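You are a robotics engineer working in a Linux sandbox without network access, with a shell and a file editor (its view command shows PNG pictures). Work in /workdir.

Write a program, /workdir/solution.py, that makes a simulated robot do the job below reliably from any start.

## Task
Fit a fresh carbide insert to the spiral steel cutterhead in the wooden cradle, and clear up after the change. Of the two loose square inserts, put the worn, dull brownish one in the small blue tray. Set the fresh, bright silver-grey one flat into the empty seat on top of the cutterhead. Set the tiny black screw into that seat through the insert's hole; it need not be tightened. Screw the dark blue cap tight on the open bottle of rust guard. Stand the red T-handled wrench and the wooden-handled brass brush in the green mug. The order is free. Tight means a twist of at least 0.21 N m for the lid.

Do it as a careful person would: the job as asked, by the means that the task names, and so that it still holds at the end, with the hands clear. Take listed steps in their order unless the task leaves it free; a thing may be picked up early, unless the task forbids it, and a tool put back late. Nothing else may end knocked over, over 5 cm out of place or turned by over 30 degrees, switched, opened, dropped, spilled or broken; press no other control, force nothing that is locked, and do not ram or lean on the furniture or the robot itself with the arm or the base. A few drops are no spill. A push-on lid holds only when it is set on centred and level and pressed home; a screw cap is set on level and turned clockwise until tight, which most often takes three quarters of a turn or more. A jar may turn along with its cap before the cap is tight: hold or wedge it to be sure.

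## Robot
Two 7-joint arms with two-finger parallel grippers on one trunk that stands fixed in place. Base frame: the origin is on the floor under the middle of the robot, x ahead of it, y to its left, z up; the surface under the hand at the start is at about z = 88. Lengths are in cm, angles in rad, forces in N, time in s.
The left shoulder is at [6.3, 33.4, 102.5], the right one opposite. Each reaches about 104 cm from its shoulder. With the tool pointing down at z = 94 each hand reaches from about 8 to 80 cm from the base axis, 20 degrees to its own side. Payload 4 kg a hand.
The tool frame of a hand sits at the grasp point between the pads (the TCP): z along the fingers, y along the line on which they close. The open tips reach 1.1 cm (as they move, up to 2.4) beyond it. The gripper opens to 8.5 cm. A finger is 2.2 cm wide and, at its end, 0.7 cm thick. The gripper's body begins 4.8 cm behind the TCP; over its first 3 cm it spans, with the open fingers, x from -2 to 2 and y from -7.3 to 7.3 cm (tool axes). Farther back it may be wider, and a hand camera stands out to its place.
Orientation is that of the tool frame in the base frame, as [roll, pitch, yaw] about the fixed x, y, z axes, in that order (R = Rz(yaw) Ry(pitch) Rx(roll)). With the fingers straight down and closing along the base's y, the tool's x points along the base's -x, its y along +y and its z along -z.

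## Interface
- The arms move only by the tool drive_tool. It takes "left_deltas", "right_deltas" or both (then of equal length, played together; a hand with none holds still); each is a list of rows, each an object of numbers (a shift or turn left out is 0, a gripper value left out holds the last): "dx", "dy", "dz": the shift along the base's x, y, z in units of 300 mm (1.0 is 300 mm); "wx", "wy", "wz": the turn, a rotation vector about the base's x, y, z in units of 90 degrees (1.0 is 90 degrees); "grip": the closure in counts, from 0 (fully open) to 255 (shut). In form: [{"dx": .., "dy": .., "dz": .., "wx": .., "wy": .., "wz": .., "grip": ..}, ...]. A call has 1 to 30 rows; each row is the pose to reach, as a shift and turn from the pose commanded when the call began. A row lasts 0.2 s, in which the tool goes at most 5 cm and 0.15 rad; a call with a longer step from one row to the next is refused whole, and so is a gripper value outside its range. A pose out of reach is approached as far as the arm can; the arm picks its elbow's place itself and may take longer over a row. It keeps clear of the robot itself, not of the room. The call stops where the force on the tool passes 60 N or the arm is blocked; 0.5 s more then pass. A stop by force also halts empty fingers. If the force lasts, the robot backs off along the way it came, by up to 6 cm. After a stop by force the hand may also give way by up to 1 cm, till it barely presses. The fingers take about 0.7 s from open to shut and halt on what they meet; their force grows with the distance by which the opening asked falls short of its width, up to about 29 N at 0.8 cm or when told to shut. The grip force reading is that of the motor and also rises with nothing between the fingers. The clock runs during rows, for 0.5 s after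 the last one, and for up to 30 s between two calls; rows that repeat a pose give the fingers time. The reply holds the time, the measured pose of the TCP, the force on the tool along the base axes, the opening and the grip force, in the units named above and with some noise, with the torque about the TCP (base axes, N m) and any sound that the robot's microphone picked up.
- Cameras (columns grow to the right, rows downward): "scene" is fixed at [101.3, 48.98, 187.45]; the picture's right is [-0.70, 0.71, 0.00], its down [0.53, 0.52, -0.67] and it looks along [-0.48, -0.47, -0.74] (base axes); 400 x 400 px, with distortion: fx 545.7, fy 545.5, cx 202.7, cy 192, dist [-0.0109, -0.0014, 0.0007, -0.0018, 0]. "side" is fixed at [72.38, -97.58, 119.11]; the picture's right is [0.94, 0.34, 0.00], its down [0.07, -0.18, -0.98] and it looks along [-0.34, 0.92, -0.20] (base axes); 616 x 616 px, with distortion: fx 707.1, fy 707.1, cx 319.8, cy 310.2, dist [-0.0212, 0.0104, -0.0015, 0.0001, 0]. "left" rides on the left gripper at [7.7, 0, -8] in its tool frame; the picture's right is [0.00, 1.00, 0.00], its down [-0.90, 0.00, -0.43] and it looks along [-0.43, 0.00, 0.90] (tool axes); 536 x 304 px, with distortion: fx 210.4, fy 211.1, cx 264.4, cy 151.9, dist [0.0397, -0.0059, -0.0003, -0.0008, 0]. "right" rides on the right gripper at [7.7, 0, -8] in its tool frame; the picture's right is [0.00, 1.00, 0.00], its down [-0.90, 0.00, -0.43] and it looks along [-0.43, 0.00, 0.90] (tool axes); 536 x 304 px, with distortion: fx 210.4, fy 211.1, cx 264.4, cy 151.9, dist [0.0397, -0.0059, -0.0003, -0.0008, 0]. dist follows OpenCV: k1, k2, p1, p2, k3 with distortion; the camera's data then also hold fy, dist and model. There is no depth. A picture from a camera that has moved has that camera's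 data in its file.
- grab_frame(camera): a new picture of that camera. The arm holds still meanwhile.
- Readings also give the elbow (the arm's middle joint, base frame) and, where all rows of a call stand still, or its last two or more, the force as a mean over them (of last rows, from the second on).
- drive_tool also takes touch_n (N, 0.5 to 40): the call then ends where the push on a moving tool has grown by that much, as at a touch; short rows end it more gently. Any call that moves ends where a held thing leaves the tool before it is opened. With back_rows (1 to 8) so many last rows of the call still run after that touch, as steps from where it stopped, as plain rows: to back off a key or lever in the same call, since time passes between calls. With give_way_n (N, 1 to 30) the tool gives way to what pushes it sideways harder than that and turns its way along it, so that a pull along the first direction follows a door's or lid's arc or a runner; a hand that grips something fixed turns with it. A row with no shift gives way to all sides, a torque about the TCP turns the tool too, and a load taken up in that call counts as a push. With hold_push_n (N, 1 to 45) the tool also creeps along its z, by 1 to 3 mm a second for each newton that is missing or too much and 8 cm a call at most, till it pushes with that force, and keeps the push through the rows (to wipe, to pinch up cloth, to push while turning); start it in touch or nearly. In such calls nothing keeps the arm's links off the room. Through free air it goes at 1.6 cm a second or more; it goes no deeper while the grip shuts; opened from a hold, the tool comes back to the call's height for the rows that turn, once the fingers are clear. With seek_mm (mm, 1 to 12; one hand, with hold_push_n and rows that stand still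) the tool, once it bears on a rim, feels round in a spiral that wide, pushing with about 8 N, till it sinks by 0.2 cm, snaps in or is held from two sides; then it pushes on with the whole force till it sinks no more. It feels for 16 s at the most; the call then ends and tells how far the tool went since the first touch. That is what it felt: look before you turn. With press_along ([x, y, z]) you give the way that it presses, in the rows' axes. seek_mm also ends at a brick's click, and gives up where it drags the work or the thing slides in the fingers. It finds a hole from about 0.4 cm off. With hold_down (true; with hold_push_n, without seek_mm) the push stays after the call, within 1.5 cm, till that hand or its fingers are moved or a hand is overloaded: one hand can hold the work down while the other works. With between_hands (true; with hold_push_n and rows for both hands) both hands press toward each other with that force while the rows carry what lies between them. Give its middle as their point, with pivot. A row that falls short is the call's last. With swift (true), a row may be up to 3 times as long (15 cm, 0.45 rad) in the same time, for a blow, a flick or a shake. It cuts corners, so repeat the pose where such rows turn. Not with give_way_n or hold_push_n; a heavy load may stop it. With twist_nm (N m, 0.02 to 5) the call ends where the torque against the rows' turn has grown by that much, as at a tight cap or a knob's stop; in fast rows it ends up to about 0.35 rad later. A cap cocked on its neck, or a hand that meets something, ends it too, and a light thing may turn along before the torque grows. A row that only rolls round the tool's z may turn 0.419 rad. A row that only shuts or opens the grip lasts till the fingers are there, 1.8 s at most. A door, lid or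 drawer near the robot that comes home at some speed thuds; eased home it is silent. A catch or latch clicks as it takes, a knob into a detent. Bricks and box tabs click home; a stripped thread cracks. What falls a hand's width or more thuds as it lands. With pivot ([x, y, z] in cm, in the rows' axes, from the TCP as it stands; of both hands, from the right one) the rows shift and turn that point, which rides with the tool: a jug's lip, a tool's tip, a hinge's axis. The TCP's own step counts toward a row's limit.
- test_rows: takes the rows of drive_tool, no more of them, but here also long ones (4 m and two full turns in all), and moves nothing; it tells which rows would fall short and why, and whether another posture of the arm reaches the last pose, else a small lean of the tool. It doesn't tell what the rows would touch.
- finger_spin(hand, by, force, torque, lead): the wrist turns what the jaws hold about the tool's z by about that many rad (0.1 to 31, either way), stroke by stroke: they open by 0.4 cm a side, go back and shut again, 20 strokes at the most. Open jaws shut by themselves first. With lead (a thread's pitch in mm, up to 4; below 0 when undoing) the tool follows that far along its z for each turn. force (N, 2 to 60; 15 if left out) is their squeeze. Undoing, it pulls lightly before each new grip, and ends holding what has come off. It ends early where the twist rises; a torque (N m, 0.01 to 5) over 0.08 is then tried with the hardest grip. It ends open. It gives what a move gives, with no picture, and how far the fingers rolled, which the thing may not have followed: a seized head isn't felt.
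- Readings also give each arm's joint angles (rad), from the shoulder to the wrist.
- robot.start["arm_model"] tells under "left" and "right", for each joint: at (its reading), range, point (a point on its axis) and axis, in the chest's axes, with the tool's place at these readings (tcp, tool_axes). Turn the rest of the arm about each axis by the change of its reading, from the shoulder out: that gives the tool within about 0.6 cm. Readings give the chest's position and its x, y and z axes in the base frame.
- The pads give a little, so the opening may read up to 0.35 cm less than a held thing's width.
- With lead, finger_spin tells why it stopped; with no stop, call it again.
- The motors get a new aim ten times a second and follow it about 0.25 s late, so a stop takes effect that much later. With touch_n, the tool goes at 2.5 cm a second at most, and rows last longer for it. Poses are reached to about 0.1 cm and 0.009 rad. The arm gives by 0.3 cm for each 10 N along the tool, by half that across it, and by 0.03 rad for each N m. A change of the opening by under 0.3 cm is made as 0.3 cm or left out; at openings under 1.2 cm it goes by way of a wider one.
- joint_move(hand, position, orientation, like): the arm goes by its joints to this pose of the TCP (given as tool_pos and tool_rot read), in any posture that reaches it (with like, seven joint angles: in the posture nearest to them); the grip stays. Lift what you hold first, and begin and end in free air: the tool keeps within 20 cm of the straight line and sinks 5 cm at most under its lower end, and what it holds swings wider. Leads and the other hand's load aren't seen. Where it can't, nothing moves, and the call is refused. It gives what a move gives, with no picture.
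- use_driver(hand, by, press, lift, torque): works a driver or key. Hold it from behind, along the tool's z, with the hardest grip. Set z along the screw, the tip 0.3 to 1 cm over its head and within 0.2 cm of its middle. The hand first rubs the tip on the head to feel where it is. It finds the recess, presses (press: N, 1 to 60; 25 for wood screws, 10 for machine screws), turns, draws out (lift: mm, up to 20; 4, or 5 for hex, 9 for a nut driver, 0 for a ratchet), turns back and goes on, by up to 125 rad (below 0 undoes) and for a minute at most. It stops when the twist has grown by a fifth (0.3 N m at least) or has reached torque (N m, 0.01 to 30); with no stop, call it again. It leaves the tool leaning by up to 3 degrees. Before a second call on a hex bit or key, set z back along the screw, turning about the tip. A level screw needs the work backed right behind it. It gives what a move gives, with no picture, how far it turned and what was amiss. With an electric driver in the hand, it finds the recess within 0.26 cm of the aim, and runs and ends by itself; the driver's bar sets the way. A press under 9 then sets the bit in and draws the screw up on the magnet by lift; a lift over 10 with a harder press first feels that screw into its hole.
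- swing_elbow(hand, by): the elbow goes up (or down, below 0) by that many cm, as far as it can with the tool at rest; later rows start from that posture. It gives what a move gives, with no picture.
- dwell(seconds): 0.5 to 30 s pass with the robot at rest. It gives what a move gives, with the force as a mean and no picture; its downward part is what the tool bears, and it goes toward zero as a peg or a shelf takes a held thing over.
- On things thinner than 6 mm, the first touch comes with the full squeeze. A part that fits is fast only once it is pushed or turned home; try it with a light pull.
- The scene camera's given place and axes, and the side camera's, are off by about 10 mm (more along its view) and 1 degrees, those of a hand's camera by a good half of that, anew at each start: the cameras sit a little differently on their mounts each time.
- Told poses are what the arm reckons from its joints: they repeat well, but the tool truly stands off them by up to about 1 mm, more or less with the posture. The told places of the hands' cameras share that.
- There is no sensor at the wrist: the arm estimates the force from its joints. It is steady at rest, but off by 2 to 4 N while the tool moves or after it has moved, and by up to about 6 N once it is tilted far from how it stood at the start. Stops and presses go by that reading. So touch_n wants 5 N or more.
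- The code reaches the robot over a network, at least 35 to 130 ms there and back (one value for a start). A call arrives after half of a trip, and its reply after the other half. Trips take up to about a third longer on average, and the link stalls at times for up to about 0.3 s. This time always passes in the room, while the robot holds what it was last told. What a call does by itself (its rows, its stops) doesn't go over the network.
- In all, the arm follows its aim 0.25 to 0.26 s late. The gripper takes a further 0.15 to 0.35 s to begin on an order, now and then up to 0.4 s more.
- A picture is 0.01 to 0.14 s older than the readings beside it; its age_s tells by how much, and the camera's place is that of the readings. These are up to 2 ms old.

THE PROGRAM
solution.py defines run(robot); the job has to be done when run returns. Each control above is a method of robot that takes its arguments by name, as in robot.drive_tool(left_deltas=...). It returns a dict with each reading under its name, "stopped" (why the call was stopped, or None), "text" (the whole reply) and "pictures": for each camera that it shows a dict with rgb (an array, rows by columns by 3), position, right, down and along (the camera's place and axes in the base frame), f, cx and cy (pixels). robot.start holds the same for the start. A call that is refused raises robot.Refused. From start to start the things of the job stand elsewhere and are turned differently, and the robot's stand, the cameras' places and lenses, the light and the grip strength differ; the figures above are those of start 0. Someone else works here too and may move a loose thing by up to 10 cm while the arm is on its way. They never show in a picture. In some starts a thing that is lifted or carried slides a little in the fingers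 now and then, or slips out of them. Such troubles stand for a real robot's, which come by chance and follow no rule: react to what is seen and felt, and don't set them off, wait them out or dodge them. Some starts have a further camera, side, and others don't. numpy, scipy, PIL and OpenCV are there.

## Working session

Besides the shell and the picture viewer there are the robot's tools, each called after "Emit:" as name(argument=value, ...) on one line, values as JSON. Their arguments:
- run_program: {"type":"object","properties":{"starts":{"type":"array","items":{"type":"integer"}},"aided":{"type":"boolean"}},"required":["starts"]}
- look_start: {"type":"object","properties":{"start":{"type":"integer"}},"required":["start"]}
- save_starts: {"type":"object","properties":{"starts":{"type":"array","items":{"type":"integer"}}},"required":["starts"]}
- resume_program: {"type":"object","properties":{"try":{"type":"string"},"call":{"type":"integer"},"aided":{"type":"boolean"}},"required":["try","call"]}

Start 0 reads:
time_s: 0.0
left_tool_pos: [45.91, 2.56, 115.38]
left_tool_rot: [-3.14, -0.002, -3.14]
left_ft_force: [0.0, 0.0, 0.0]
left_ft_torque: [0.0, 0.0, 0.0]
left_opening: 8.53
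left_finger_force: 0.0
left_joint angles: [0.579, 0.487, -0.14, 0.876, 0.065, 1.782, 2.449]
left_elbow: [22.69, 22.71, 139.7]
right_tool_pos: [35.52, -29.15, 115.35]
right_tool_rot: [-3.14, 0.0, 3.142]
right_ft_force: [0.0, 0.0, 0.0]
right_ft_torque: [0.0, 0.0, 0.0]
right_opening: 8.53
right_finger_force: 0.0
right_joint angles: [1.833, -0.401, 1.168, 1.576, 0.372, 1.721, 2.503]
right_elbow: [11.02, -48.1, 141.39]
chest position: [0.0, -0.01, 102.48]
chest axes: [[1.0, -0.0002, 0.0], [0.0002, 1.0, 0.0], [0.0, 0.0, 1.0]]
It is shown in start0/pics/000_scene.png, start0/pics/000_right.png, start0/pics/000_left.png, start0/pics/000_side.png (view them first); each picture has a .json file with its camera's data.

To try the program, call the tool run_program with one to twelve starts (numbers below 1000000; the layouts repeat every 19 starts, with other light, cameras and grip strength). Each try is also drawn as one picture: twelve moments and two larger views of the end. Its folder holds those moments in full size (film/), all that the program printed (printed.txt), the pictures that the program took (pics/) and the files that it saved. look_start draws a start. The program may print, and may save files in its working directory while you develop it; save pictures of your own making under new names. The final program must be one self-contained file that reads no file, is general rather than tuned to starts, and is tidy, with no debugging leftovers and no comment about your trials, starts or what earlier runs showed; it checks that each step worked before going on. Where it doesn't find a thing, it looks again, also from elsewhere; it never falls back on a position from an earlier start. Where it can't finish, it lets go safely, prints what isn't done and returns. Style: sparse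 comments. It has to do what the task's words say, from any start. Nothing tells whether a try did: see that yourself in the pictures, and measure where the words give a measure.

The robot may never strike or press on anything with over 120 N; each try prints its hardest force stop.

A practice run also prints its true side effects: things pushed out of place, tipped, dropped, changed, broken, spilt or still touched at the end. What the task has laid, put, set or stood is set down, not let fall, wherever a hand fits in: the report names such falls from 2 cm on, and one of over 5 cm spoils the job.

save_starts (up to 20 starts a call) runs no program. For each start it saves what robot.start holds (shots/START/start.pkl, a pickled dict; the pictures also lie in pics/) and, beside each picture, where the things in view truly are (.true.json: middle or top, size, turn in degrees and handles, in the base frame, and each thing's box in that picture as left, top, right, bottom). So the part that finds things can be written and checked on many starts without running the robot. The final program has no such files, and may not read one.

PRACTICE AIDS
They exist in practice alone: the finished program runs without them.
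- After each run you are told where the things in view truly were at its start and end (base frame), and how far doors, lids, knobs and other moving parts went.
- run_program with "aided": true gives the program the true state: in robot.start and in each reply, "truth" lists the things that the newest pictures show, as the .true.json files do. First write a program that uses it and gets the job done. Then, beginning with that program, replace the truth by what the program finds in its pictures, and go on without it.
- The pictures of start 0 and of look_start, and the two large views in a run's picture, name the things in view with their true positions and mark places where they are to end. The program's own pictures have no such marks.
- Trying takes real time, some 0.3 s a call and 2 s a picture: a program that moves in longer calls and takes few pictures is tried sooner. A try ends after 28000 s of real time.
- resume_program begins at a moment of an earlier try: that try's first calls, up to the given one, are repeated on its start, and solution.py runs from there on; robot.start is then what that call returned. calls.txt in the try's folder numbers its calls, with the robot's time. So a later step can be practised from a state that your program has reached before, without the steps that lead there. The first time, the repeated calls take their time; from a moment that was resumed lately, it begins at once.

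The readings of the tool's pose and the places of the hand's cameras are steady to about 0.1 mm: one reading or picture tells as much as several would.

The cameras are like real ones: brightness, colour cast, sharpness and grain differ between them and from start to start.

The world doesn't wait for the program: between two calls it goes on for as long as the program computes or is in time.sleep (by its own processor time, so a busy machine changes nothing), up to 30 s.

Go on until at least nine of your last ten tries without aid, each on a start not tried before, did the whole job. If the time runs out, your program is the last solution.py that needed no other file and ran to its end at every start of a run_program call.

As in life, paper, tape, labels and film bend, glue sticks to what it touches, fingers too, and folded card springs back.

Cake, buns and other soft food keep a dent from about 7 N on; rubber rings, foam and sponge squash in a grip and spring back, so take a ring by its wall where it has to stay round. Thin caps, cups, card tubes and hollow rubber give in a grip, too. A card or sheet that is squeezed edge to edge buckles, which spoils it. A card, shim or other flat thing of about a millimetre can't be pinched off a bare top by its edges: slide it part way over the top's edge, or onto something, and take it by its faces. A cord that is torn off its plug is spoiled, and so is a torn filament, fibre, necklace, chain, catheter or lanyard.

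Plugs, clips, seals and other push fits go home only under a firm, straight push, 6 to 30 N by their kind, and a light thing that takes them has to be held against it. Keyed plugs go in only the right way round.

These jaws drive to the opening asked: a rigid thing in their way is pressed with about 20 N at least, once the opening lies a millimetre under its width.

```bash
cd /workdir; ls -laR . | head -50; nproc; free -g; python3 -c "import cv2, numpy, scipy; print(cv2.__version__, numpy.__version__, scipy.__version__)"; python3 --version
```

```text
.:
total 16
drwxr-xr-x  4 agent agent 4096 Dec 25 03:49 .
drwxr-xr-x 22 root  root  4096 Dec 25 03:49 ..
drwxr-xr-x  2 agent agent 4096 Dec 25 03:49 pics
drwxr-xr-x  3 agent agent 4096 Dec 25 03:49 start0

./pics:
total 8
drwxr-xr-x 2 agent agent 4096 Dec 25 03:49 .
drwxr-xr-x 4 agent agent 4096 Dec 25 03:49 ..

./start0:
total 12
drwxr-xr-x 3 agent agent 4096 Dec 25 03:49 .
drwxr-xr-x 4 agent agent 4096 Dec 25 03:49 ..
drwxr-xr-x 2 agent agent 4096 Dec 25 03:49 pics

./start0/pics:
total 1204
drwxr-xr-x 2 agent agent   4096 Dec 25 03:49 .
drwxr-xr-x 3 agent agent   4096 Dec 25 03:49 ..
-rw-r--r-- 1 agent agent    274 Jan  1  1970 000_left.json
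-rw-r--r-- 1 agent agent 214164 Jan  1  1970 000_left.png
-rw-r--r-- 1 agent agent    276 Jan  1  1970 000_right.json
-rw-r--r-- 1 agent agent 217709 Jan  1  1970 000_right.png
-rw-r--r-- 1 agent agent    274 Jan  1  1970 000_scene.json
-rw-r--r-- 1 agent agent 263765 Jan  1  1970 000_scene.png
-rw-r--r-- 1 agent agent    274 Jan  1  1970 000_side.json
-rw-r--r-- 1 agent agent 499911 Jan  1  1970 000_side.png
2
               total        used        free      shared  buff/cache   available
Mem:               3           0           3           0           0           3
Swap:              0           0           0
4.12.0 2.3.5 1.16.1
Python 3.13.15
```

View /workdir/start0/pics/000_scene.png

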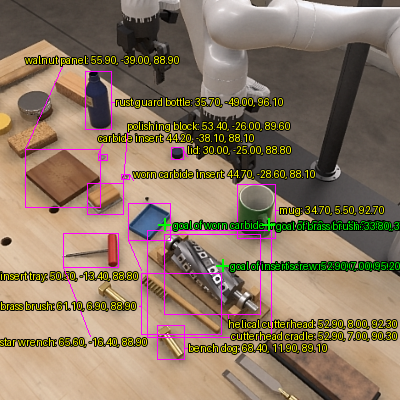

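View /workdir/start0/pics/000_right.png

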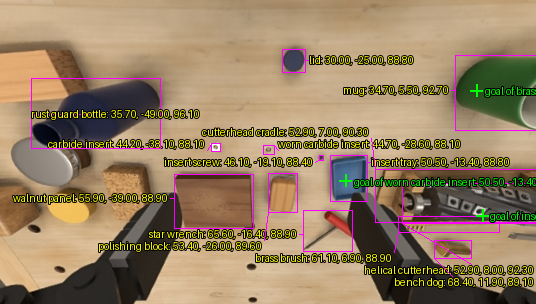

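View /workdir/start0/pics/000_left.png

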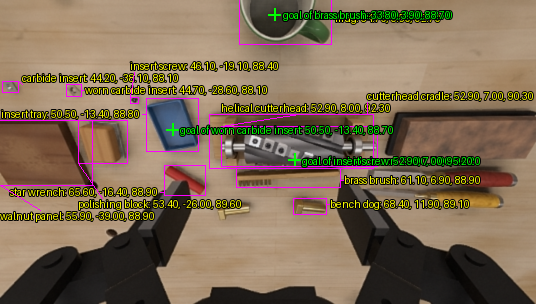

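View /workdir/start0/pics/000_side.png

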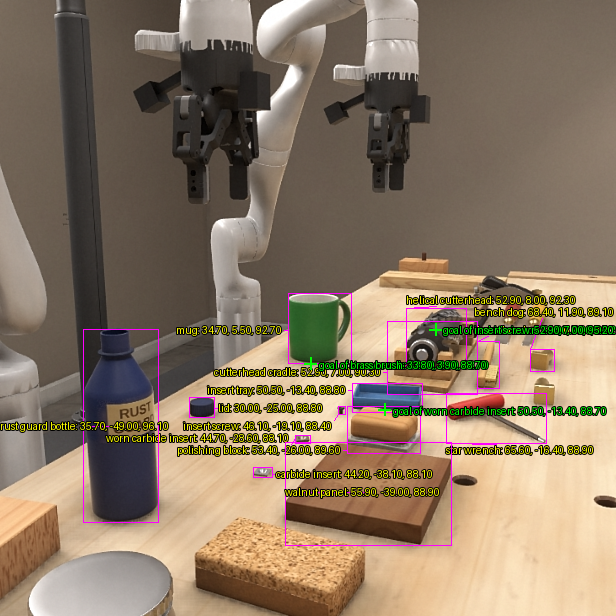

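Emit:
save_starts(starts=[0,1,2,3,4,5,6,7,8,9,10,11,12,13,14,15,16,17,18])

```text
shots/0: start.pkl, pics/000_scene.true.json, pics/000_right.true.json, pics/000_left.true.json, pics/000_side.true.json
shots/1: start.pkl, pics/000_scene.true.json, pics/000_right.true.json, pics/000_left.true.json, pics/000_side.true.json
shots/2: start.pkl, pics/000_scene.true.json, pics/000_right.true.json, pics/000_left.true.json, pics/000_side.true.json
shots/3: start.pkl, pics/000_scene.true.json, pics/000_right.true.json, pics/000_left.true.json, pics/000_side.true.json
shots/4: start.pkl, pics/000_scene.true.json, pics/000_right.true.json, pics/000_left.true.json, pics/000_side.true.json
shots/5: start.pkl, pics/000_scene.true.json, pics/000_right.true.json, pics/000_left.true.json, pics/000_side.true.json
shots/6: start.pkl, pics/000_scene.true.json, pics/000_right.true.json, pics/000_left.true.json, pics/000_side.true.json
shots/7: start.pkl, pics/000_scene.true.json, pics/000_right.true.json, pics/000_left.true.json, pics/000_side.true.json
shots/8: start.pkl, pics/000_scene.true.json, pics/000_right.true.json, pics/000_left.true.json, pics/000_side.true.json
shots/9: start.pkl, pics/000_scene.true.json, pics/000_right.true.json, pics/000_left.true.json, pics/000_side.true.json
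shots/10: start.pkl, pics/000_scene.true.json, pics/000_right.true.json, pics/000_left.true.json, pics/000_side.true.json
shots/11: start.pkl, pics/000_scene.true.json, pics/000_right.true.json, pics/000_left.true.json, pics/000_side.true.json
shots/12: start.pkl, pics/000_scene.true.json, pics/000_right.true.json, pics/000_left.true.json, pics/000_side.true.json
shots/13: start.pkl, pics/000_scene.true.json, pics/000_right.true.json, pics/000_left.true.json, pics/000_side.true.json
shots/14: start.pkl, pics/000_scene.true.json, pics/000_right.true.json, pics/000_left.true.json, pics/000_side.true.json
shots/15: start.pkl, pics/000_scene.true.json, pics/000_right.true.json, pics/000_left.true.json, pics/000_side.true.json
shots/16: start.pkl, pics/000_scene.true.json, pics/000_right.true.json, pics/000_left.true.json, pics/000_side.true.json
shots/17: start.pkl, pics/000_scene.true.json, pics/000_right.true.json, pics/000_left.true.json, pics/000_side.true.json
shots/18: start.pkl, pics/000_scene.true.json, pics/000_right.true.json, pics/000_left.true.json, pics/000_side.true.json
```

```bash
cd /workdir; cat start0/pics/*.json; ls -R shots | head -40
```

```text
{"position": [38.27, 2.54, 123.37], "right": [-0.0031, 1.0, -0.0018], "down": [0.9029, 0.0035, 0.4298], "along": [0.4298, -0.0003, -0.9029], "f": 210.4, "cx": 264.4, "cy": 151.9, "fy": 211.1, "dist": [0.0397, -0.0059, -0.0003, -0.0008, 0], "model": "radial", "age_s": 0.022}{"position": [27.87, -29.17, 123.34], "right": [0.0008, 1.0, -0.0004], "down": [0.9027, -0.0006, 0.4304], "along": [0.4304, -0.0008, -0.9027], "f": 210.4, "cx": 264.4, "cy": 151.9, "fy": 211.1, "dist": [0.0397, -0.0059, -0.0003, -0.0008, 0], "model": "radial", "age_s": 0.051}{"position": [101.3, 48.98, 187.45], "right": [-0.7012, 0.713, 0.0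], "down": [0.5267, 0.518, -0.6739], "along": [-0.4805, -0.4726, -0.7388], "f": 545.7, "cx": 202.7, "cy": 192.0, "fy": 545.5, "dist": [-0.0109, -0.0014, 0.0007, -0.0018, 0], "model": "radial", "age_s": 0.046}{"position": [72.38, -97.58, 119.11], "right": [0.9395, 0.3427, 0.0], "down": [0.0668, -0.1832, -0.9808], "along": [-0.3361, 0.9214, -0.195], "f": 707.1, "cx": 319.8, "cy": 310.2, "fy": 707.1, "dist": [-0.0212, 0.0104, -0.0015, 0.0001, 0], "model": "radial", "age_s": 0.046}shots:
0
1
10
11
12
13
14
15
16
17
18
2
3
4
5
6
7
8
9

shots/0:
pics
start.pkl

shots/0/pics:
000_left.json
000_left.png
000_left.true.json
000_right.json
000_right.png
000_right.true.json
000_scene.json
000_scene.png
000_scene.true.json
000_side.json
000_side.png
000_side.true.json

shots/1:
```

```bash
cd /workdir; cat shots/0/pics/000_scene.true.json | python3 -m json.tool --compact; echo; cat shots/0/pics/000_right.true.json; python3 -c "
import pickle
d=pickle.load(open('shots/0/start.pkl','rb'))
for k,v in d.items():
    if k=='pictures':
        for c,p in v.items(): print(c,{kk:(vv.shape if kk=='rgb' else vv) for kk,vv in p.items()})
    else: print(k,repr(v))
"
```

```text
{"time_s":0.0,"things":[{"name":"worn carbide insert","centre":[44.7,-28.6,88.1],"size":[1.5,1.5,0.2],"yaw":27.0,"tilt":0,"foot_top_z":[88.0,88.2],"box":[121,174,129,179]},{"name":"insert tray","centre":[50.5,-13.4,88.8],"size":[8.5,6.0,1.6],"yaw":-170.0,"tilt":0,"foot_top_z":[88.0,89.6],"box":[128,203,170,240]},{"name":"carbide insert","centre":[44.2,-38.1,88.1],"size":[1.5,1.5,0.2],"yaw":96.0,"tilt":0,"foot_top_z":[88.0,88.2],"box":[98,154,107,160]},{"name":"top insert seat","top":[52.9,7.0,95.2],"size":[1.7,1.7],"yaw":-108.0},{"name":"insert screw","centre":[46.1,-19.1,88.4],"size":[1.0,1.0,0.8],"yaw":156.0,"tilt":0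,"foot_top_z":[88.0,88.8]},{"name":"rust guard bottle","centre":[35.7,-49.0,96.1],"size":[5.8,5.8,16.3],"yaw":50.0,"tilt":0,"foot_top_z":[88.0,104.3],"box":[85,71,111,129]},{"name":"star wrench","centre":[65.6,-16.4,88.9],"size":[8.0,12.0,2.0],"yaw":-129.0,"tilt":1,"foot_top_z":[87.8,90.0],"box":[63,233,118,267]},{"name":"mug","top":[33.8,3.9,88.7],"size":[5.1,5.1],"yaw":60.0},{"name":"brass brush","centre":[61.1,6.9,88.9],"size":[20.0,1.8,2.6],"yaw":-87.0,"tilt":90,"foot_top_z":[88.0,89.8],"box":[141,273,221,334]},{"name":"helical cutterhead","centre":[52.9,8.0,92.3],"size":[25.0,6.6,6.5],"yaw":-90.0,"tilt":0,"foot_top_z":[89.1,95.6],"box":[164,234,260,314]},{"name":"mug","centre":[34.7,5.5,92.7],"size":[11.6,7.8,9.5],"yaw":60.0,"tilt":0,"foot_top_z":[88.0,97.5],"handles":[[37.3,10.1,93.5]],"box":[237,184,275,238]},{"name":"lid","centre":[30.0,-25.0,88.8],"size":[3.0,3.0,1.6],"yaw":-90.0,"tilt":0,"foot_top_z":[88.0,89.6],"box":[171,147,183,159]},{"name":"cutterhead cradle","centre":[52.9,7.0,90.3],"size":[28.0,8.4,4.6],"yaw":-90.0,"tilt":0,"foot_top_z":[88.0,92.6],"box":[147,230,271,337]},{"name":"polishing block","centre":[53.4,-26.0,89.6],"size":[7.0,5.0,3.2],"yaw":-5.0,"tilt":0,"foot_top_z":[88.0,91.2],"box":[87,183,123,214]},{"name":"walnut panel","centre":[55.9,-39.0,88.9],"size":[14.0,12.0,1.8],"yaw":-90.0,"tilt":0,"foot_top_z":[88.0,89.8],"box":[25,149,100,207]},{"name":"bench dog","centre":[68.4,11.9,89.1],"size":[2.5,2.5,6.4],"yaw":-10.0,"tilt":86,"foot_top_z":[87.7,90.6],"box":[157,325,184,359]}]}

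{"time_s": 0.0, "things": [{"name": "worn carbide insert", "centre": [44.7, -28.6, 88.1], "size": [1.5, 1.5, 0.2], "yaw": 27.0, "tilt": 0, "foot_top_z": [88.0, 88.2], "box": [263, 145, 274, 154]}, {"name": "insert tray", "centre": [50.5, -13.4, 88.8], "size": [8.5, 6.0, 1.6], "yaw": -170.0, "tilt": 0, "foot_top_z": [88.0, 89.6], "box": [330, 155, 367, 201]}, {"name": "carbide insert", "centre": [44.2, -38.1, 88.1], "size": [1.5, 1.5, 0.2], "yaw": 96.0, "tilt": 0, "foot_top_z": [88.0, 88.2], "box": [211, 143, 220, 151]}, {"name": "top insert seat", "top": [52.9, 7.0, 95.2], "size": [1.7, 1.7], "yaw": -108.0}, {"name": "insert screw", "centre": [46.1, -19.1, 88.4], "size": [1.0, 1.0, 0.8], "yaw": 156.0, "tilt": 0, "foot_top_z": [88.0, 88.8], "box": [319, 155, 323, 160]}, {"name": "rust guard bottle", "centre": [35.7, -49.0, 96.1], "size": [5.8, 5.8, 16.3], "yaw": 50.0, "tilt": 0, "foot_top_z": [88.0, 104.3], "box": [31, 78, 160, 148]}, {"name": "star wrench", "centre": [65.6, -16.4, 88.9], "size": [8.0, 12.0, 2.0], "yaw": -129.0, "tilt": 1, "foot_top_z": [87.8, 90.0], "box": [303, 210, 352, 251]}, {"name": "mug", "top": [33.8, 3.9, 88.7], "size": [5.1, 5.1], "yaw": 60.0}, {"name": "brass brush", "centre": [61.1, 6.9, 88.9], "size": [20.0, 1.8, 2.6], "yaw": -87.0, "tilt": 90, "foot_top_z": [88.0, 89.8], "box": [398, 216, 499, 232]}, {"name": "helical cutterhead", "centre": [52.9, 8.0, 92.3], "size": [25.0, 6.6, 6.5], "yaw": -90.0, "tilt": 0, "foot_top_z": [89.1, 95.6], "box": [402, 183, 540, 223]}, {"name": "mug", "centre": [34.7, 5.5, 92.7], "size": [11.6, 7.8, 9.5], "yaw": 60.0, "tilt": 0, "foot_top_z": [88.0, 97.5], "handles": [[37.3, 10.1, 93.5]], "box": [455, 55, 540, 130]}, {"name": "lid", "centre": [30.0, -25.0, 88.8], "size": [3.0, 3.0, 1.6], "yaw": -90.0, "tilt": 0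, "foot_top_z": [88.0, 89.6], "box": [282, 49, 305, 72]}, {"name": "cutterhead cradle", "centre": [52.9, 7.0, 90.3], "size": [28.0, 8.4, 4.6], "yaw": -90.0, "tilt": 0, "foot_top_z": [88.0, 92.6], "box": [375, 169, 540, 222]}, {"name": "polishing block", "centre": [53.4, -26.0, 89.6], "size": [7.0, 5.0, 3.2], "yaw": -5.0, "tilt": 0, "foot_top_z": [88.0, 91.2], "box": [268, 173, 297, 212]}, {"name": "walnut panel", "centre": [55.9, -39.0, 88.9], "size": [14.0, 12.0, 1.8], "yaw": -90.0, "tilt": 0, "foot_top_z": [88.0, 89.8], "box": [174, 174, 253, 228]}, {"name": "bench dog", "centre": [68.4, 11.9, 89.1], "size": [2.5, 2.5, 6.4], "yaw": -10.0, "tilt": 86, "foot_top_z": [87.7, 90.6], "box": [434, 240, 471, 258]}]}stopped None
text 'time_s: 0.0\nleft_tool_pos: [45.91, 2.56, 115.38]\nleft_tool_rot: [-3.14, -0.002, -3.14]\nleft_ft_force: [0.0, 0.0, 0.0]\nleft_ft_torque: [0.0, 0.0, 0.0]\nleft_opening: 8.53\nleft_finger_force: 0.0\nleft_joint angles: [0.579, 0.487, -0.14, 0.876, 0.065, 1.782, 2.449]\nleft_elbow: [22.69, 22.71, 139.7]\nright_tool_pos: [35.52, -29.15, 115.35]\nright_tool_rot: [-3.14, 0.0, 3.142]\nright_ft_force: [0.0, 0.0, 0.0]\nright_ft_torque: [0.0, 0.0, 0.0]\nright_opening: 8.53\nright_finger_force: 0.0\nright_joint angles: [1.833, -0.401, 1.168, 1.576, 0.372, 1.721, 2.503]\nright_elbow: [11.02, -48.1, 141.39]\nchest position: [0.0, -0.01, 102.48]\nchest axes: [[1.0, -0.0002, 0.0], [0.0002, 1.0, 0.0], [0.0, 0.0, 1.0]]'
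time_s 0.0
left_tool_pos [45.91, 2.56, 115.38]
left_tool_rot [-3.14, -0.002, -3.14]
left_ft_force [0.0, 0.0, 0.0]
left_ft_torque [0.0, 0.0, 0.0]
left_opening 8.53
left_finger_force 0.0
left_joint angles [0.579, 0.487, -0.14, 0.876, 0.065, 1.782, 2.449]
left_elbow [22.69, 22.71, 139.7]
right_tool_pos [35.52, -29.15, 115.35]
right_tool_rot [-3.14, 0.0, 3.142]
right_ft_force [0.0, 0.0, 0.0]
right_ft_torque [0.0, 0.0, 0.0]
right_opening 8.53
right_finger_force 0.0
right_joint angles [1.833, -0.401, 1.168, 1.576, 0.372, 1.721, 2.503]
right_elbow [11.02, -48.1, 141.39]
chest position [0.0, -0.01, 102.48]
chest axes [[1.0, -0.0002, 0.0], [0.0002, 1.0, 0.0], [0.0, 0.0, 1.0]]
scene {'position': array([101.3 ,  48.98, 187.45]), 'right': array([-0.7012,  0.713 ,  0.    ]), 'down': array([ 0.5267,  0.518 , -0.6739]), 'along': array([-0.4805, -0.4726, -0.7388]), 'f': 545.7, 'cx': 202.7, 'cy': 192.0, 'fy': 545.5, 'dist': array([-0.0109, -0.0014,  0.0007, -0.0018,  0.    ]), 'model': 'radial', 'age_s': 0.046, 'rgb': (400, 400, 3)}
right {'position': array([ 27.87, -29.17, 123.34]), 'right': array([ 8.e-04,  1.e+00, -4.e-04]), 'down': array([ 9.027e-01, -6.000e-04,  4.304e-01]), 'along': array([ 4.304e-01, -8.000e-04, -9.027e-01]), 'f': 210.4, 'cx': 264.4, 'cy': 151.9, 'fy': 211.1, 'dist': array([ 0.0397, -0.0059, -0.0003, -0.0008,  0.    ]), 'model': 'radial', 'age_s': 0.051, 'rgb': (304, 536, 3)}
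left {'position': array([ 38.27,   2.54, 123.37]), 'right': array([-0.0031,  1.    , -0.0018]), 'down': array([0.9029, 0.0035, 0.4298]), 'along': array([ 4.298e-01, -3.000e-04, -9.029e-01]), 'f': 210.4, 'cx': 264.4, 'cy': 151.9, 'fy': 211.1, 'dist': array([ 0.0397, -0.0059, -0.0003, -0.0008,  0.    ]), 'model': 'radial', 'age_s': 0.022, 'rgb': (304, 536, 3)}
side {'position': array([ 72.38, -97.58, 119.11]), 'right': array([0.9395, 0.3427, 0.    ]), 'down': array([ 0.0668, -0.1832, -0.9808]), 'along': array([-0.3361,  0.9214, -0.195 ]), 'f': 707.1, 'cx': 319.8, 'cy': 310.2, 'fy': 707.1, 'dist': array([-0.0212,  0.0104, -0.0015,  0.0001,  0.    ]), 'model': 'radial', 'age_s': 0.046, 'rgb': (616, 616, 3)}
arm_model {'left': {'at': [0.58032, 0.4866, -0.13945, 0.87668, 0.06388, 1.78128, 2.44835], 'range': [[-3.05433, 3.05433], [-2.19911, 2.19911], [-3.05433, 3.05433], [0.03491, 2.53073], [-3.05433, 3.05433], [-2.04204, 2.04204], [-3.05433, 3.05433]], 'point': [[6.0, 33.0, -12.84], [6.29, 33.45, 0.0], [14.87, 28.59, 18.6], [22.69, 22.71, 37.23], [38.0, 9.25, 41.64], [45.97, 2.65, 43.86], [45.94, 2.6, 27.11]], 'axis': [[0.0, 0.0, -1.0], [0.5483, 0.8363, 0.0], [0.3911, -0.2564, 0.8839], [0.6457, 0.7608, -0.065], [0.7542, -0.6223, 0.2095], [0.6369, 0.771, -0.0027], [-0.0013, -0.0024, -1.0]], 'slides': [False, False, False, False, False, False, False], 'tcp': [45.92, 2.56, 12.91], 'tool_axes': [[-1.0, -0.0028, 0.0013], [-0.0028, 1.0, -0.0024], [-0.0013, -0.0024, -1.0]]}, 'right': {'at': [1.8319, -0.40125, 1.1671, 1.5769, 0.37228, 1.72037, 2.50298], 'range': [[-3.05433, 3.05433], [-2.19911, 2.19911], [-3.05433, 3.05433], [0.03491, 2.53073], [-3.05433, 3.05433], [-2.04204, 2.04204], [-3.05433, 3.05433]], 'point': [[6.0, -33.0, -12.84], [6.52, -32.86, 0.0], [9.26, -40.64, 19.37], [11.0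, -48.12, 38.96], [27.17, -35.38, 42.27], [35.58, -29.13, 43.84], [35.56, -29.14, 27.09]], 'axis': [[0.0, 0.0, 1.0], [-0.9661, -0.2582, 0.0], [-0.1009, 0.3774, -0.9205], [-0.5981, 0.7164, 0.3592], [-0.7944, -0.5891, -0.1479], [-0.5955, 0.8033, -0.0005], [0.0006, 0.0011, 1.0]], 'slides': [False, False, False, False, False, False, False], 'tcp': [35.55, -29.15, 12.89], 'tool_axes': [[-1.0, 0.0006, 0.0006], [0.0006, 1.0, -0.0011], [-0.0006, -0.0011, -1.0]]}}
```

```bash
cd /workdir; mkdir -p tools view; cat > tools/tab.py <<'E'
import json,pickle,glob,sys
for s in range(19):
    th={}
    for f in glob.glob(f'shots/{s}/pics/*.true.json'):
        for t in json.load(open(f))['things']:
            k=t['name']+('_top' if 'top' in t else '')
            th[k]=t
    d=pickle.load(open(f'shots/{s}/start.pkl','rb'))
    print('==',s,list(d['pictures']),'L',d['left_tool_pos'],d['left_tool_rot'],'R',d['right_tool_pos'],d['right_tool_rot'], d['chest position'])
    for k,t in sorted(th.items()):
        print('   ',k.ljust(24),t.get('centre',t.get('top')),t['size'],t['yaw'],t.get('tilt',''),t.get('foot_top_z',''),t.get('handles',''))
E
python3 tools/tab.py > tab.txt; head -130 tab.txt
```

```text
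== 0 ['scene', 'right', 'left', 'side'] L [45.91, 2.56, 115.38] [-3.14, -0.002, -3.14] R [35.52, -29.15, 115.35] [-3.14, 0.0, 3.142] [0.0, -0.01, 102.48]
    bench dog                [68.4, 11.9, 89.1] [2.5, 2.5, 6.4] -10.0 86 [87.7, 90.6] 
    brass brush              [61.1, 6.9, 88.9] [20.0, 1.8, 2.6] -87.0 90 [88.0, 89.8] 
    carbide insert           [44.2, -38.1, 88.1] [1.5, 1.5, 0.2] 96.0 0 [88.0, 88.2] 
    cutterhead cradle        [52.9, 7.0, 90.3] [28.0, 8.4, 4.6] -90.0 0 [88.0, 92.6] 
    helical cutterhead       [52.9, 8.0, 92.3] [25.0, 6.6, 6.5] -90.0 0 [89.1, 95.6] 
    insert screw             [46.1, -19.1, 88.4] [1.0, 1.0, 0.8] 156.0 0 [88.0, 88.8] 
    insert tray              [50.5, -13.4, 88.8] [8.5, 6.0, 1.6] -170.0 0 [88.0, 89.6] 
    lid                      [30.0, -25.0, 88.8] [3.0, 3.0, 1.6] -90.0 0 [88.0, 89.6] 
    mug                      [34.7, 5.5, 92.7] [11.6, 7.8, 9.5] 60.0 0 [88.0, 97.5] [[37.3, 10.1, 93.5]]
    mug_top                  [33.8, 3.9, 88.7] [5.1, 5.1] 60.0   
    polishing block          [53.4, -26.0, 89.6] [7.0, 5.0, 3.2] -5.0 0 [88.0, 91.2] 
    rust guard bottle        [35.7, -49.0, 96.1] [5.8, 5.8, 16.3] 50.0 0 [88.0, 104.3] 
    star wrench              [65.6, -16.4, 88.9] [8.0, 12.0, 2.0] -129.0 1 [87.8, 90.0] 
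    top insert seat_top      [52.9, 7.0, 95.2] [1.7, 1.7] -108.0   
    walnut panel             [55.9, -39.0, 88.9] [14.0, 12.0, 1.8] -90.0 0 [88.0, 89.8] 
    worn carbide insert      [44.7, -28.6, 88.1] [1.5, 1.5, 0.2] 27.0 0 [88.0, 88.2] 
== 1 ['scene', 'right', 'left', 'side'] L [42.47, 17.68, 115.36] [3.141, 0.0, 3.141] R [34.5, -15.04, 120.31] [-3.14, -0.004, 3.14] [-0.01, 0.0, 102.48]
    bench dog                [68.4, 17.0, 89.1] [2.5, 2.5, 6.4] -10.0 86 [87.7, 90.6] 
    brass brush              [61.1, 11.9, 88.9] [20.0, 1.8, 2.6] -87.0 90 [88.0, 89.8] 
    carbide insert           [29.6, -10.8, 88.1] [1.5, 1.5, 0.2] 68.0 0 [88.0, 88.2] 
    cutterhead cradle        [52.9, 12.0, 90.3] [28.0, 8.4, 4.6] -90.0 0 [88.0, 92.6] 
    helical cutterhead       [52.9, 13.0, 92.3] [25.0, 6.6, 6.5] -90.0 0 [89.1, 95.6] 
    insert screw             [28.8, 25.2, 88.4] [1.0, 1.0, 0.8] -129.0 0 [88.0, 88.8] 
    insert tray              [34.5, -3.0, 88.8] [8.5, 6.0, 1.6] 115.0 0 [88.0, 89.6] 
    lid                      [30.0, -20.0, 88.8] [3.0, 3.0, 1.6] -90.0 0 [88.0, 89.6] 
    mug                      [39.4, 45.4, 92.7] [11.6, 7.8, 9.5] 47.0 0 [88.0, 97.5] [[43.0, 49.4, 93.5]]
    mug_top                  [38.2, 44.1, 88.7] [5.1, 5.1] 47.0   
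    polishing block          [53.4, -21.0, 89.6] [7.0, 5.0, 3.2] -5.0 0 [88.0, 91.2] 
    rust guard bottle        [44.6, -24.7, 96.1] [5.8, 5.8, 16.3] -12.0 0 [88.0, 104.3] 
    star wrench              [80.0, -13.2, 88.9] [8.0, 12.0, 2.0] -78.0 1 [87.8, 90.0] 
    top insert seat_top      [52.9, 12.0, 95.2] [1.7, 1.7] -108.0   
    waterstone               [52.4, 41.0, 89.8] [22.0, 8.0, 3.6] -90.0 0 [88.0, 91.6] 
    worn carbide insert      [28.7, -27.8, 88.1] [1.5, 1.5, 0.2] 154.0 0 [88.0, 88.2] 
== 2 ['scene', 'right', 'left', 'side'] L [34.32, 15.37, 118.46] [3.142, 0.0, 3.14] R [35.37, -12.7, 115.38] [3.141, 0.0, -3.14] [-0.02, -0.0, 102.5]
    brass brush              [61.1, 21.9, 88.9] [20.0, 1.8, 2.6] -87.0 90 [88.0, 89.8] 
    carbide insert           [39.9, -11.5, 88.1] [1.5, 1.5, 0.2] 64.0 0 [88.0, 88.2] 
    cutterhead cradle        [52.9, 22.0, 90.3] [28.0, 8.4, 4.6] -90.0 0 [88.0, 92.6] 
    helical cutterhead       [52.9, 23.0, 92.3] [25.0, 6.6, 6.5] -90.0 0 [89.1, 95.6] 
    insert screw             [50.4, 2.4, 88.4] [1.0, 1.0, 0.8] 20.0 0 [88.0, 88.8] 
    insert tray              [52.1, -3.2, 88.8] [8.5, 6.0, 1.6] 179.0 0 [88.0, 89.6] 
    lid                      [30.0, -10.0, 88.8] [3.0, 3.0, 1.6] -90.0 0 [88.0, 89.6] 
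    mug                      [31.0, 12.2, 92.7] [11.6, 7.8, 9.5] -179.0 0 [88.0, 97.5] [[25.7, 12.1, 93.5]]
    mug_top                  [32.8, 12.2, 88.7] [5.1, 5.1] -179.0   
    polishing block          [53.4, -11.0, 89.6] [7.0, 5.0, 3.2] -5.0 0 [88.0, 91.2] 
    rust guard bottle        [26.3, -17.6, 96.1] [5.8, 5.8, 16.3] -30.0 0 [88.0, 104.3] 
    sanding block            [53.4, -40.0, 89.5] [11.0, 6.2, 3.0] -5.0 0 [88.0, 91.0] 
    star wrench              [78.1, -0.1, 88.9] [8.0, 12.0, 2.0] 164.0 1 [87.8, 90.0] 
    top insert seat_top      [52.9, 22.0, 95.2] [1.7, 1.7] -108.0   
    walnut panel             [55.9, -24.0, 88.9] [14.0, 12.0, 1.8] -90.0 0 [88.0, 89.8] 
    worn carbide insert      [31.0, 19.6, 88.1] [1.5, 1.5, 0.2] 140.0 0 [88.0, 88.2] 
== 3 ['scene', 'right', 'left', 'side'] L [37.12, 6.01, 119.5] [3.141, 0.0, 3.14] R [38.15, -25.66, 119.94] [-3.141, 0.002, 3.141] [-0.0, 0.0, 102.49]
    bench dog                [68.4, 11.9, 89.1] [2.5, 2.5, 6.4] -10.0 86 [87.7, 90.6] 
    brass brush              [61.1, 6.9, 88.9] [20.0, 1.8, 2.6] -87.0 90 [88.0, 89.8] 
    carbide insert           [46.1, -25.9, 88.1] [1.5, 1.5, 0.2] 54.0 0 [88.0, 88.2] 
    cutterhead cradle        [52.9, 7.0, 90.3] [28.0, 8.4, 4.6] -90.0 0 [88.0, 92.6] 
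    helical cutterhead       [52.9, 8.0, 92.3] [25.0, 6.6, 6.5] -90.0 0 [89.1, 95.6] 
    insert screw             [44.0, 15.2, 88.4] [1.0, 1.0, 0.8] 19.0 0 [88.0, 88.8] 
    insert tray              [48.5, -15.0, 88.8] [8.5, 6.0, 1.6] -1.0 0 [88.0, 89.6] 
    lid                      [30.0, -25.0, 88.8] [3.0, 3.0, 1.6] -90.0 0 [88.0, 89.6] 
    mug                      [34.1, 25.6, 92.7] [11.6, 7.8, 9.5] -98.0 0 [88.0, 97.5] [[33.3, 20.3, 93.5]]
    mug_top                  [34.3, 27.4, 88.7] [5.1, 5.1] -98.0   
    polishing block          [53.4, -26.0, 89.6] [7.0, 5.0, 3.2] -5.0 0 [88.0, 91.2] 
    rust guard bottle        [37.3, -47.3, 96.1] [5.8, 5.8, 16.3] -96.0 0 [88.0, 104.3] 
    star wrench              [76.0, -16.7, 88.9] [8.0, 12.0, 2.0] -111.0 1 [87.8, 90.0] 
    top insert seat_top      [52.9, 7.0, 95.2] [1.7, 1.7] -108.0   
    walnut panel             [55.9, -39.0, 88.9] [14.0, 12.0, 1.8] -90.0 0 [88.0, 89.8] 
    worn carbide insert      [37.2, -33.9, 88.1] [1.5, 1.5, 0.2] -165.0 0 [88.0, 88.2] 
== 4 ['scene', 'right', 'left', 'side'] L [35.33, 12.93, 115.38] [-3.141, 0.0, 3.141] R [35.59, -12.06, 115.39] [-3.142, 0.002, -3.14] [0.0, 0.01, 102.5]
    bench dog                [64.2, 5.9, 89.1] [2.5, 2.5, 6.4] 5.0 86 [87.7, 90.6] 
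    brass brush              [56.1, 16.9, 88.9] [20.0, 1.8, 2.6] -87.0 90 [88.0, 89.8] 
    carbide insert           [40.5, -26.4, 88.1] [1.5, 1.5, 0.2] -25.0 0 [88.0, 88.2] 
    cutterhead cradle        [47.9, 17.0, 90.3] [28.0, 8.4, 4.6] -90.0 0 [88.0, 92.6] 
    helical cutterhead       [47.9, 18.0, 92.3] [25.0, 6.6, 6.5] -90.0 0 [89.1, 95.6] 
    insert screw             [32.3, 20.2, 88.4] [1.0, 1.0, 0.8] 158.0 0 [88.0, 88.8] 
    insert tray              [24.9, 3.7, 88.8] [8.5, 6.0, 1.6] -116.0 0 [88.0, 89.6] 
    lid                      [25.0, -15.0, 88.8] [3.0, 3.0, 1.6] -90.0 0 [88.0, 89.6] 
    mug_top                  [30.0, 48.2, 88.7] [5.1, 5.1] 65.0   
    polishing block          [48.4, -16.0, 89.6] [7.0, 5.0, 3.2] -5.0 0 [88.0, 91.2] 
    rust guard bottle        [22.4, -30.3, 96.1] [5.8, 5.8, 16.3] 144.0 0 [88.0, 104.3] 
    star wrench              [70.5, -6.0, 88.9] [8.0, 12.0, 2.0] -12.0 1 [87.8, 90.0] 
    top insert seat_top      [47.9, 17.0, 95.2] [1.7, 1.7] -108.0   
    walnut panel             [50.9, -29.0, 88.9] [14.0, 12.0, 1.8] -90.0 0 [88.0, 89.8] 
    worn carbide insert      [33.7, 5.4, 88.1] [1.5, 1.5, 0.2] 66.0 0 [88.0, 88.2] 
== 5 ['scene', 'right', 'left', 'side'] L [37.66, 0.37, 122.03] [-3.138, 0.005, -3.14] R [34.29, -30.79, 123.29] [3.141, 0.002, 3.138] [0.0, -0.01, 102.47]
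    brass brush              [61.1, 1.9, 88.9] [20.0, 1.8, 2.6] -87.0 90 [88.0, 89.8] 
    carbide insert           [58.0, -17.4, 88.1] [1.5, 1.5, 0.2] 152.0 0 [88.0, 88.2] 
    cutterhead cradle        [52.9, 2.0, 90.3] [28.0, 8.4, 4.6] -90.0 0 [88.0, 92.6] 
    helical cutterhead       [52.9, 3.0, 92.3] [25.0, 6.6, 6.5] -90.0 0 [89.1, 95.6] 
    insert screw             [34.3, -30.5, 88.4] [1.0, 1.0, 0.8] 27.0 0 [88.0, 88.8] 
    insert tray              [43.5, -13.9, 88.8] [8.5, 6.0, 1.6] -86.0 0 [88.0, 89.6] 
    lid                      [30.0, -30.0, 88.8] [3.0, 3.0, 1.6] -90.0 0 [88.0, 89.6] 
    mug                      [30.0, 32.1, 92.7] [11.6, 7.8, 9.5] -11.0 0 [88.0, 97.5] [[35.2, 31.1, 93.5]]
    mug_top                  [28.2, 32.4, 88.7] [5.1, 5.1] -11.0   
    polishing block          [53.4, -31.0, 89.6] [7.0, 5.0, 3.2] -5.0 0 [88.0, 91.2] 
    rust guard bottle        [33.7, -40.1, 96.1] [5.8, 5.8, 16.3] 55.0 0 [88.0, 104.3] 
    star wrench              [72.7, -23.3, 88.9] [8.0, 12.0, 2.0] 159.0 1 [87.8, 90.0] 
    top insert seat_top      [52.9, 2.0, 95.2] [1.7, 1.7] -108.0   
    walnut panel             [55.9, -44.0, 88.9] [14.0, 12.0, 1.8] -90.0 0 [88.0, 89.8] 
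    worn carbide insert      [41.7, -23.2, 88.1] [1.5, 1.5, 0.2] 82.0 0 [88.0, 88.2] 
== 6 ['scene', 'right', 'left', 'side'] L [36.34, 9.71, 118.07] [3.141, 0.0, -3.142] R [34.17, -15.76, 117.48] [3.141, 0.0, -3.142] [-0.01, -0.02, 102.47]
    bench dog                [68.4, 16.9, 89.1] [2.5, 2.5, 6.4] -10.0 86 [87.7, 90.6] 
    brass brush              [61.1, 11.9, 88.9] [20.0, 1.8, 2.6] -87.0 90 [88.0, 89.8] 
    carbide insert           [38.4, -9.9, 88.1] [1.5, 1.5, 0.2] 54.0 0 [88.0, 88.2] 
    cutterhead cradle        [52.9, 12.0, 90.3] [28.0, 8.4, 4.6] -90.0 0 [88.0, 92.6] 
    helical cutterhead       [52.9, 13.0, 92.3] [25.0, 6.6, 6.5] -90.0 0 [89.1, 95.6] 
    insert screw             [44.9, 1.2, 88.4] [1.0, 1.0, 0.8] -106.0 0 [88.0, 88.8] 
    insert tray              [37.5, -1.6, 88.8] [8.5, 6.0, 1.6] -176.0 0 [88.0, 89.6] 
    lid                      [30.0, -20.0, 88.8] [3.0, 3.0, 1.6] -90.0 0 [88.0, 89.6] 
    mug                      [33.1, 27.5, 92.7] [11.6, 7.8, 9.5] -21.0 0 [88.0, 97.5] [[38.1, 25.6, 93.5]]
    mug_top                  [31.4, 28.2, 88.7] [5.1, 5.1] -21.0   
    polishing block          [53.4, -21.0, 89.6] [7.0, 5.0, 3.2] -5.0 0 [88.0, 91.2] 
    rust guard bottle        [43.2, -18.6, 96.1] [5.8, 5.8, 16.3] 169.0 0 [88.0, 104.3] 
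    star wrench              [68.8, -8.9, 88.9] [8.0, 12.0, 2.0] -93.0 1 [87.8, 90.0] 
    top insert seat_top      [52.9, 12.0, 95.2] [1.7, 1.7] -108.0   
    walnut panel             [55.9, -34.0, 88.9] [14.0, 12.0, 1.8] -90.0 0 [88.0, 89.8] 
    worn carbide insert      [39.3, -25.0, 88.1] [1.5, 1.5, 0.2] -77.0 0 [88.0, 88.2] 
== 7 ['scene', 'right', 'left', 'side'] L [35.06, 13.58, 115.38] [3.142, -0.002, 3.14] R [40.85, -21.25, 115.39] [3.141, 0.0, 3.139] [0.0, 0.02, 102.5]
    brass brush              [61.1, 11.9, 88.9] [20.0, 1.8, 2.6] -87.0 90 [88.0, 89.8] 
    carbide insert           [31.8, -25.5, 88.1] [1.5, 1.5, 0.2] 105.0 0 [88.0, 88.2] 
    cutterhead cradle        [52.9, 12.0, 90.3] [28.0, 8.4, 4.6] -90.0 0 [88.0, 92.6] 
    helical cutterhead       [52.9, 13.0, 92.3] [25.0, 6.6, 6.5] -90.0 0 [89.1, 95.6] 
    insert screw             [27.4, 20.0, 88.4] [1.0, 1.0, 0.8] -58.0 0 [88.0, 88.8] 
    insert tray              [67.3, -18.7, 88.8] [8.5, 6.0, 1.6] -171.0 0 [88.0, 89.6] 
    lid                      [30.0, -20.0, 88.8] [3.0, 3.0, 1.6] -90.0 0 [88.0, 89.6] 
    mug                      [28.2, 8.8, 92.7] [11.6, 7.8, 9.5] -43.0 0 [88.0, 97.5] [[32.1, 5.1, 93.5]]
    mug_top                  [26.9, 10.0, 88.7] [5.1, 5.1] -43.0   
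    polishing block          [53.4, -21.0, 89.6] [7.0, 5.0, 3.2] -5.0 0 [88.0, 91.2] 
    rust guard bottle        [49.2, -7.0, 96.1] [5.8, 5.8, 16.3] -75.0 0 [88.0, 104.3] 
    sanding block            [53.4, -50.0, 89.5] [11.0, 6.2, 3.0] -5.0 0 [88.0, 91.0] 
```

```bash
cd /workdir; python3 -c "
import cv2,numpy as np
ims=[cv2.imread(f'shots/{s}/pics/000_scene.png') for s in range(19)]
print([i.shape for i in ims])
ims=[cv2.resize(i,(400,400)) for i in ims]
ims.append(np.zeros_like(ims[0]))
cv2.imwrite('view/sc_a.png',np.vstack([np.hstack(ims[i*4:i*4+4]) for i in range(3)]))
cv2.imwrite('view/sc_b.png',np.vstack([np.hstack(ims[i*4:i*4+4]) for i in range(3,5)]))
"
```

```text
[(400, 400, 3), (400, 400, 3), (400, 400, 3), (400, 400, 3), (400, 400, 3), (400, 400, 3), (400, 400, 3), (400, 400, 3), (400, 400, 3), (400, 400, 3), (400, 400, 3), (400, 400, 3), (400, 400, 3), (400, 400, 3), (400, 400, 3), (400, 400, 3), (400, 400, 3), (400, 400, 3), (400, 400, 3)]
```

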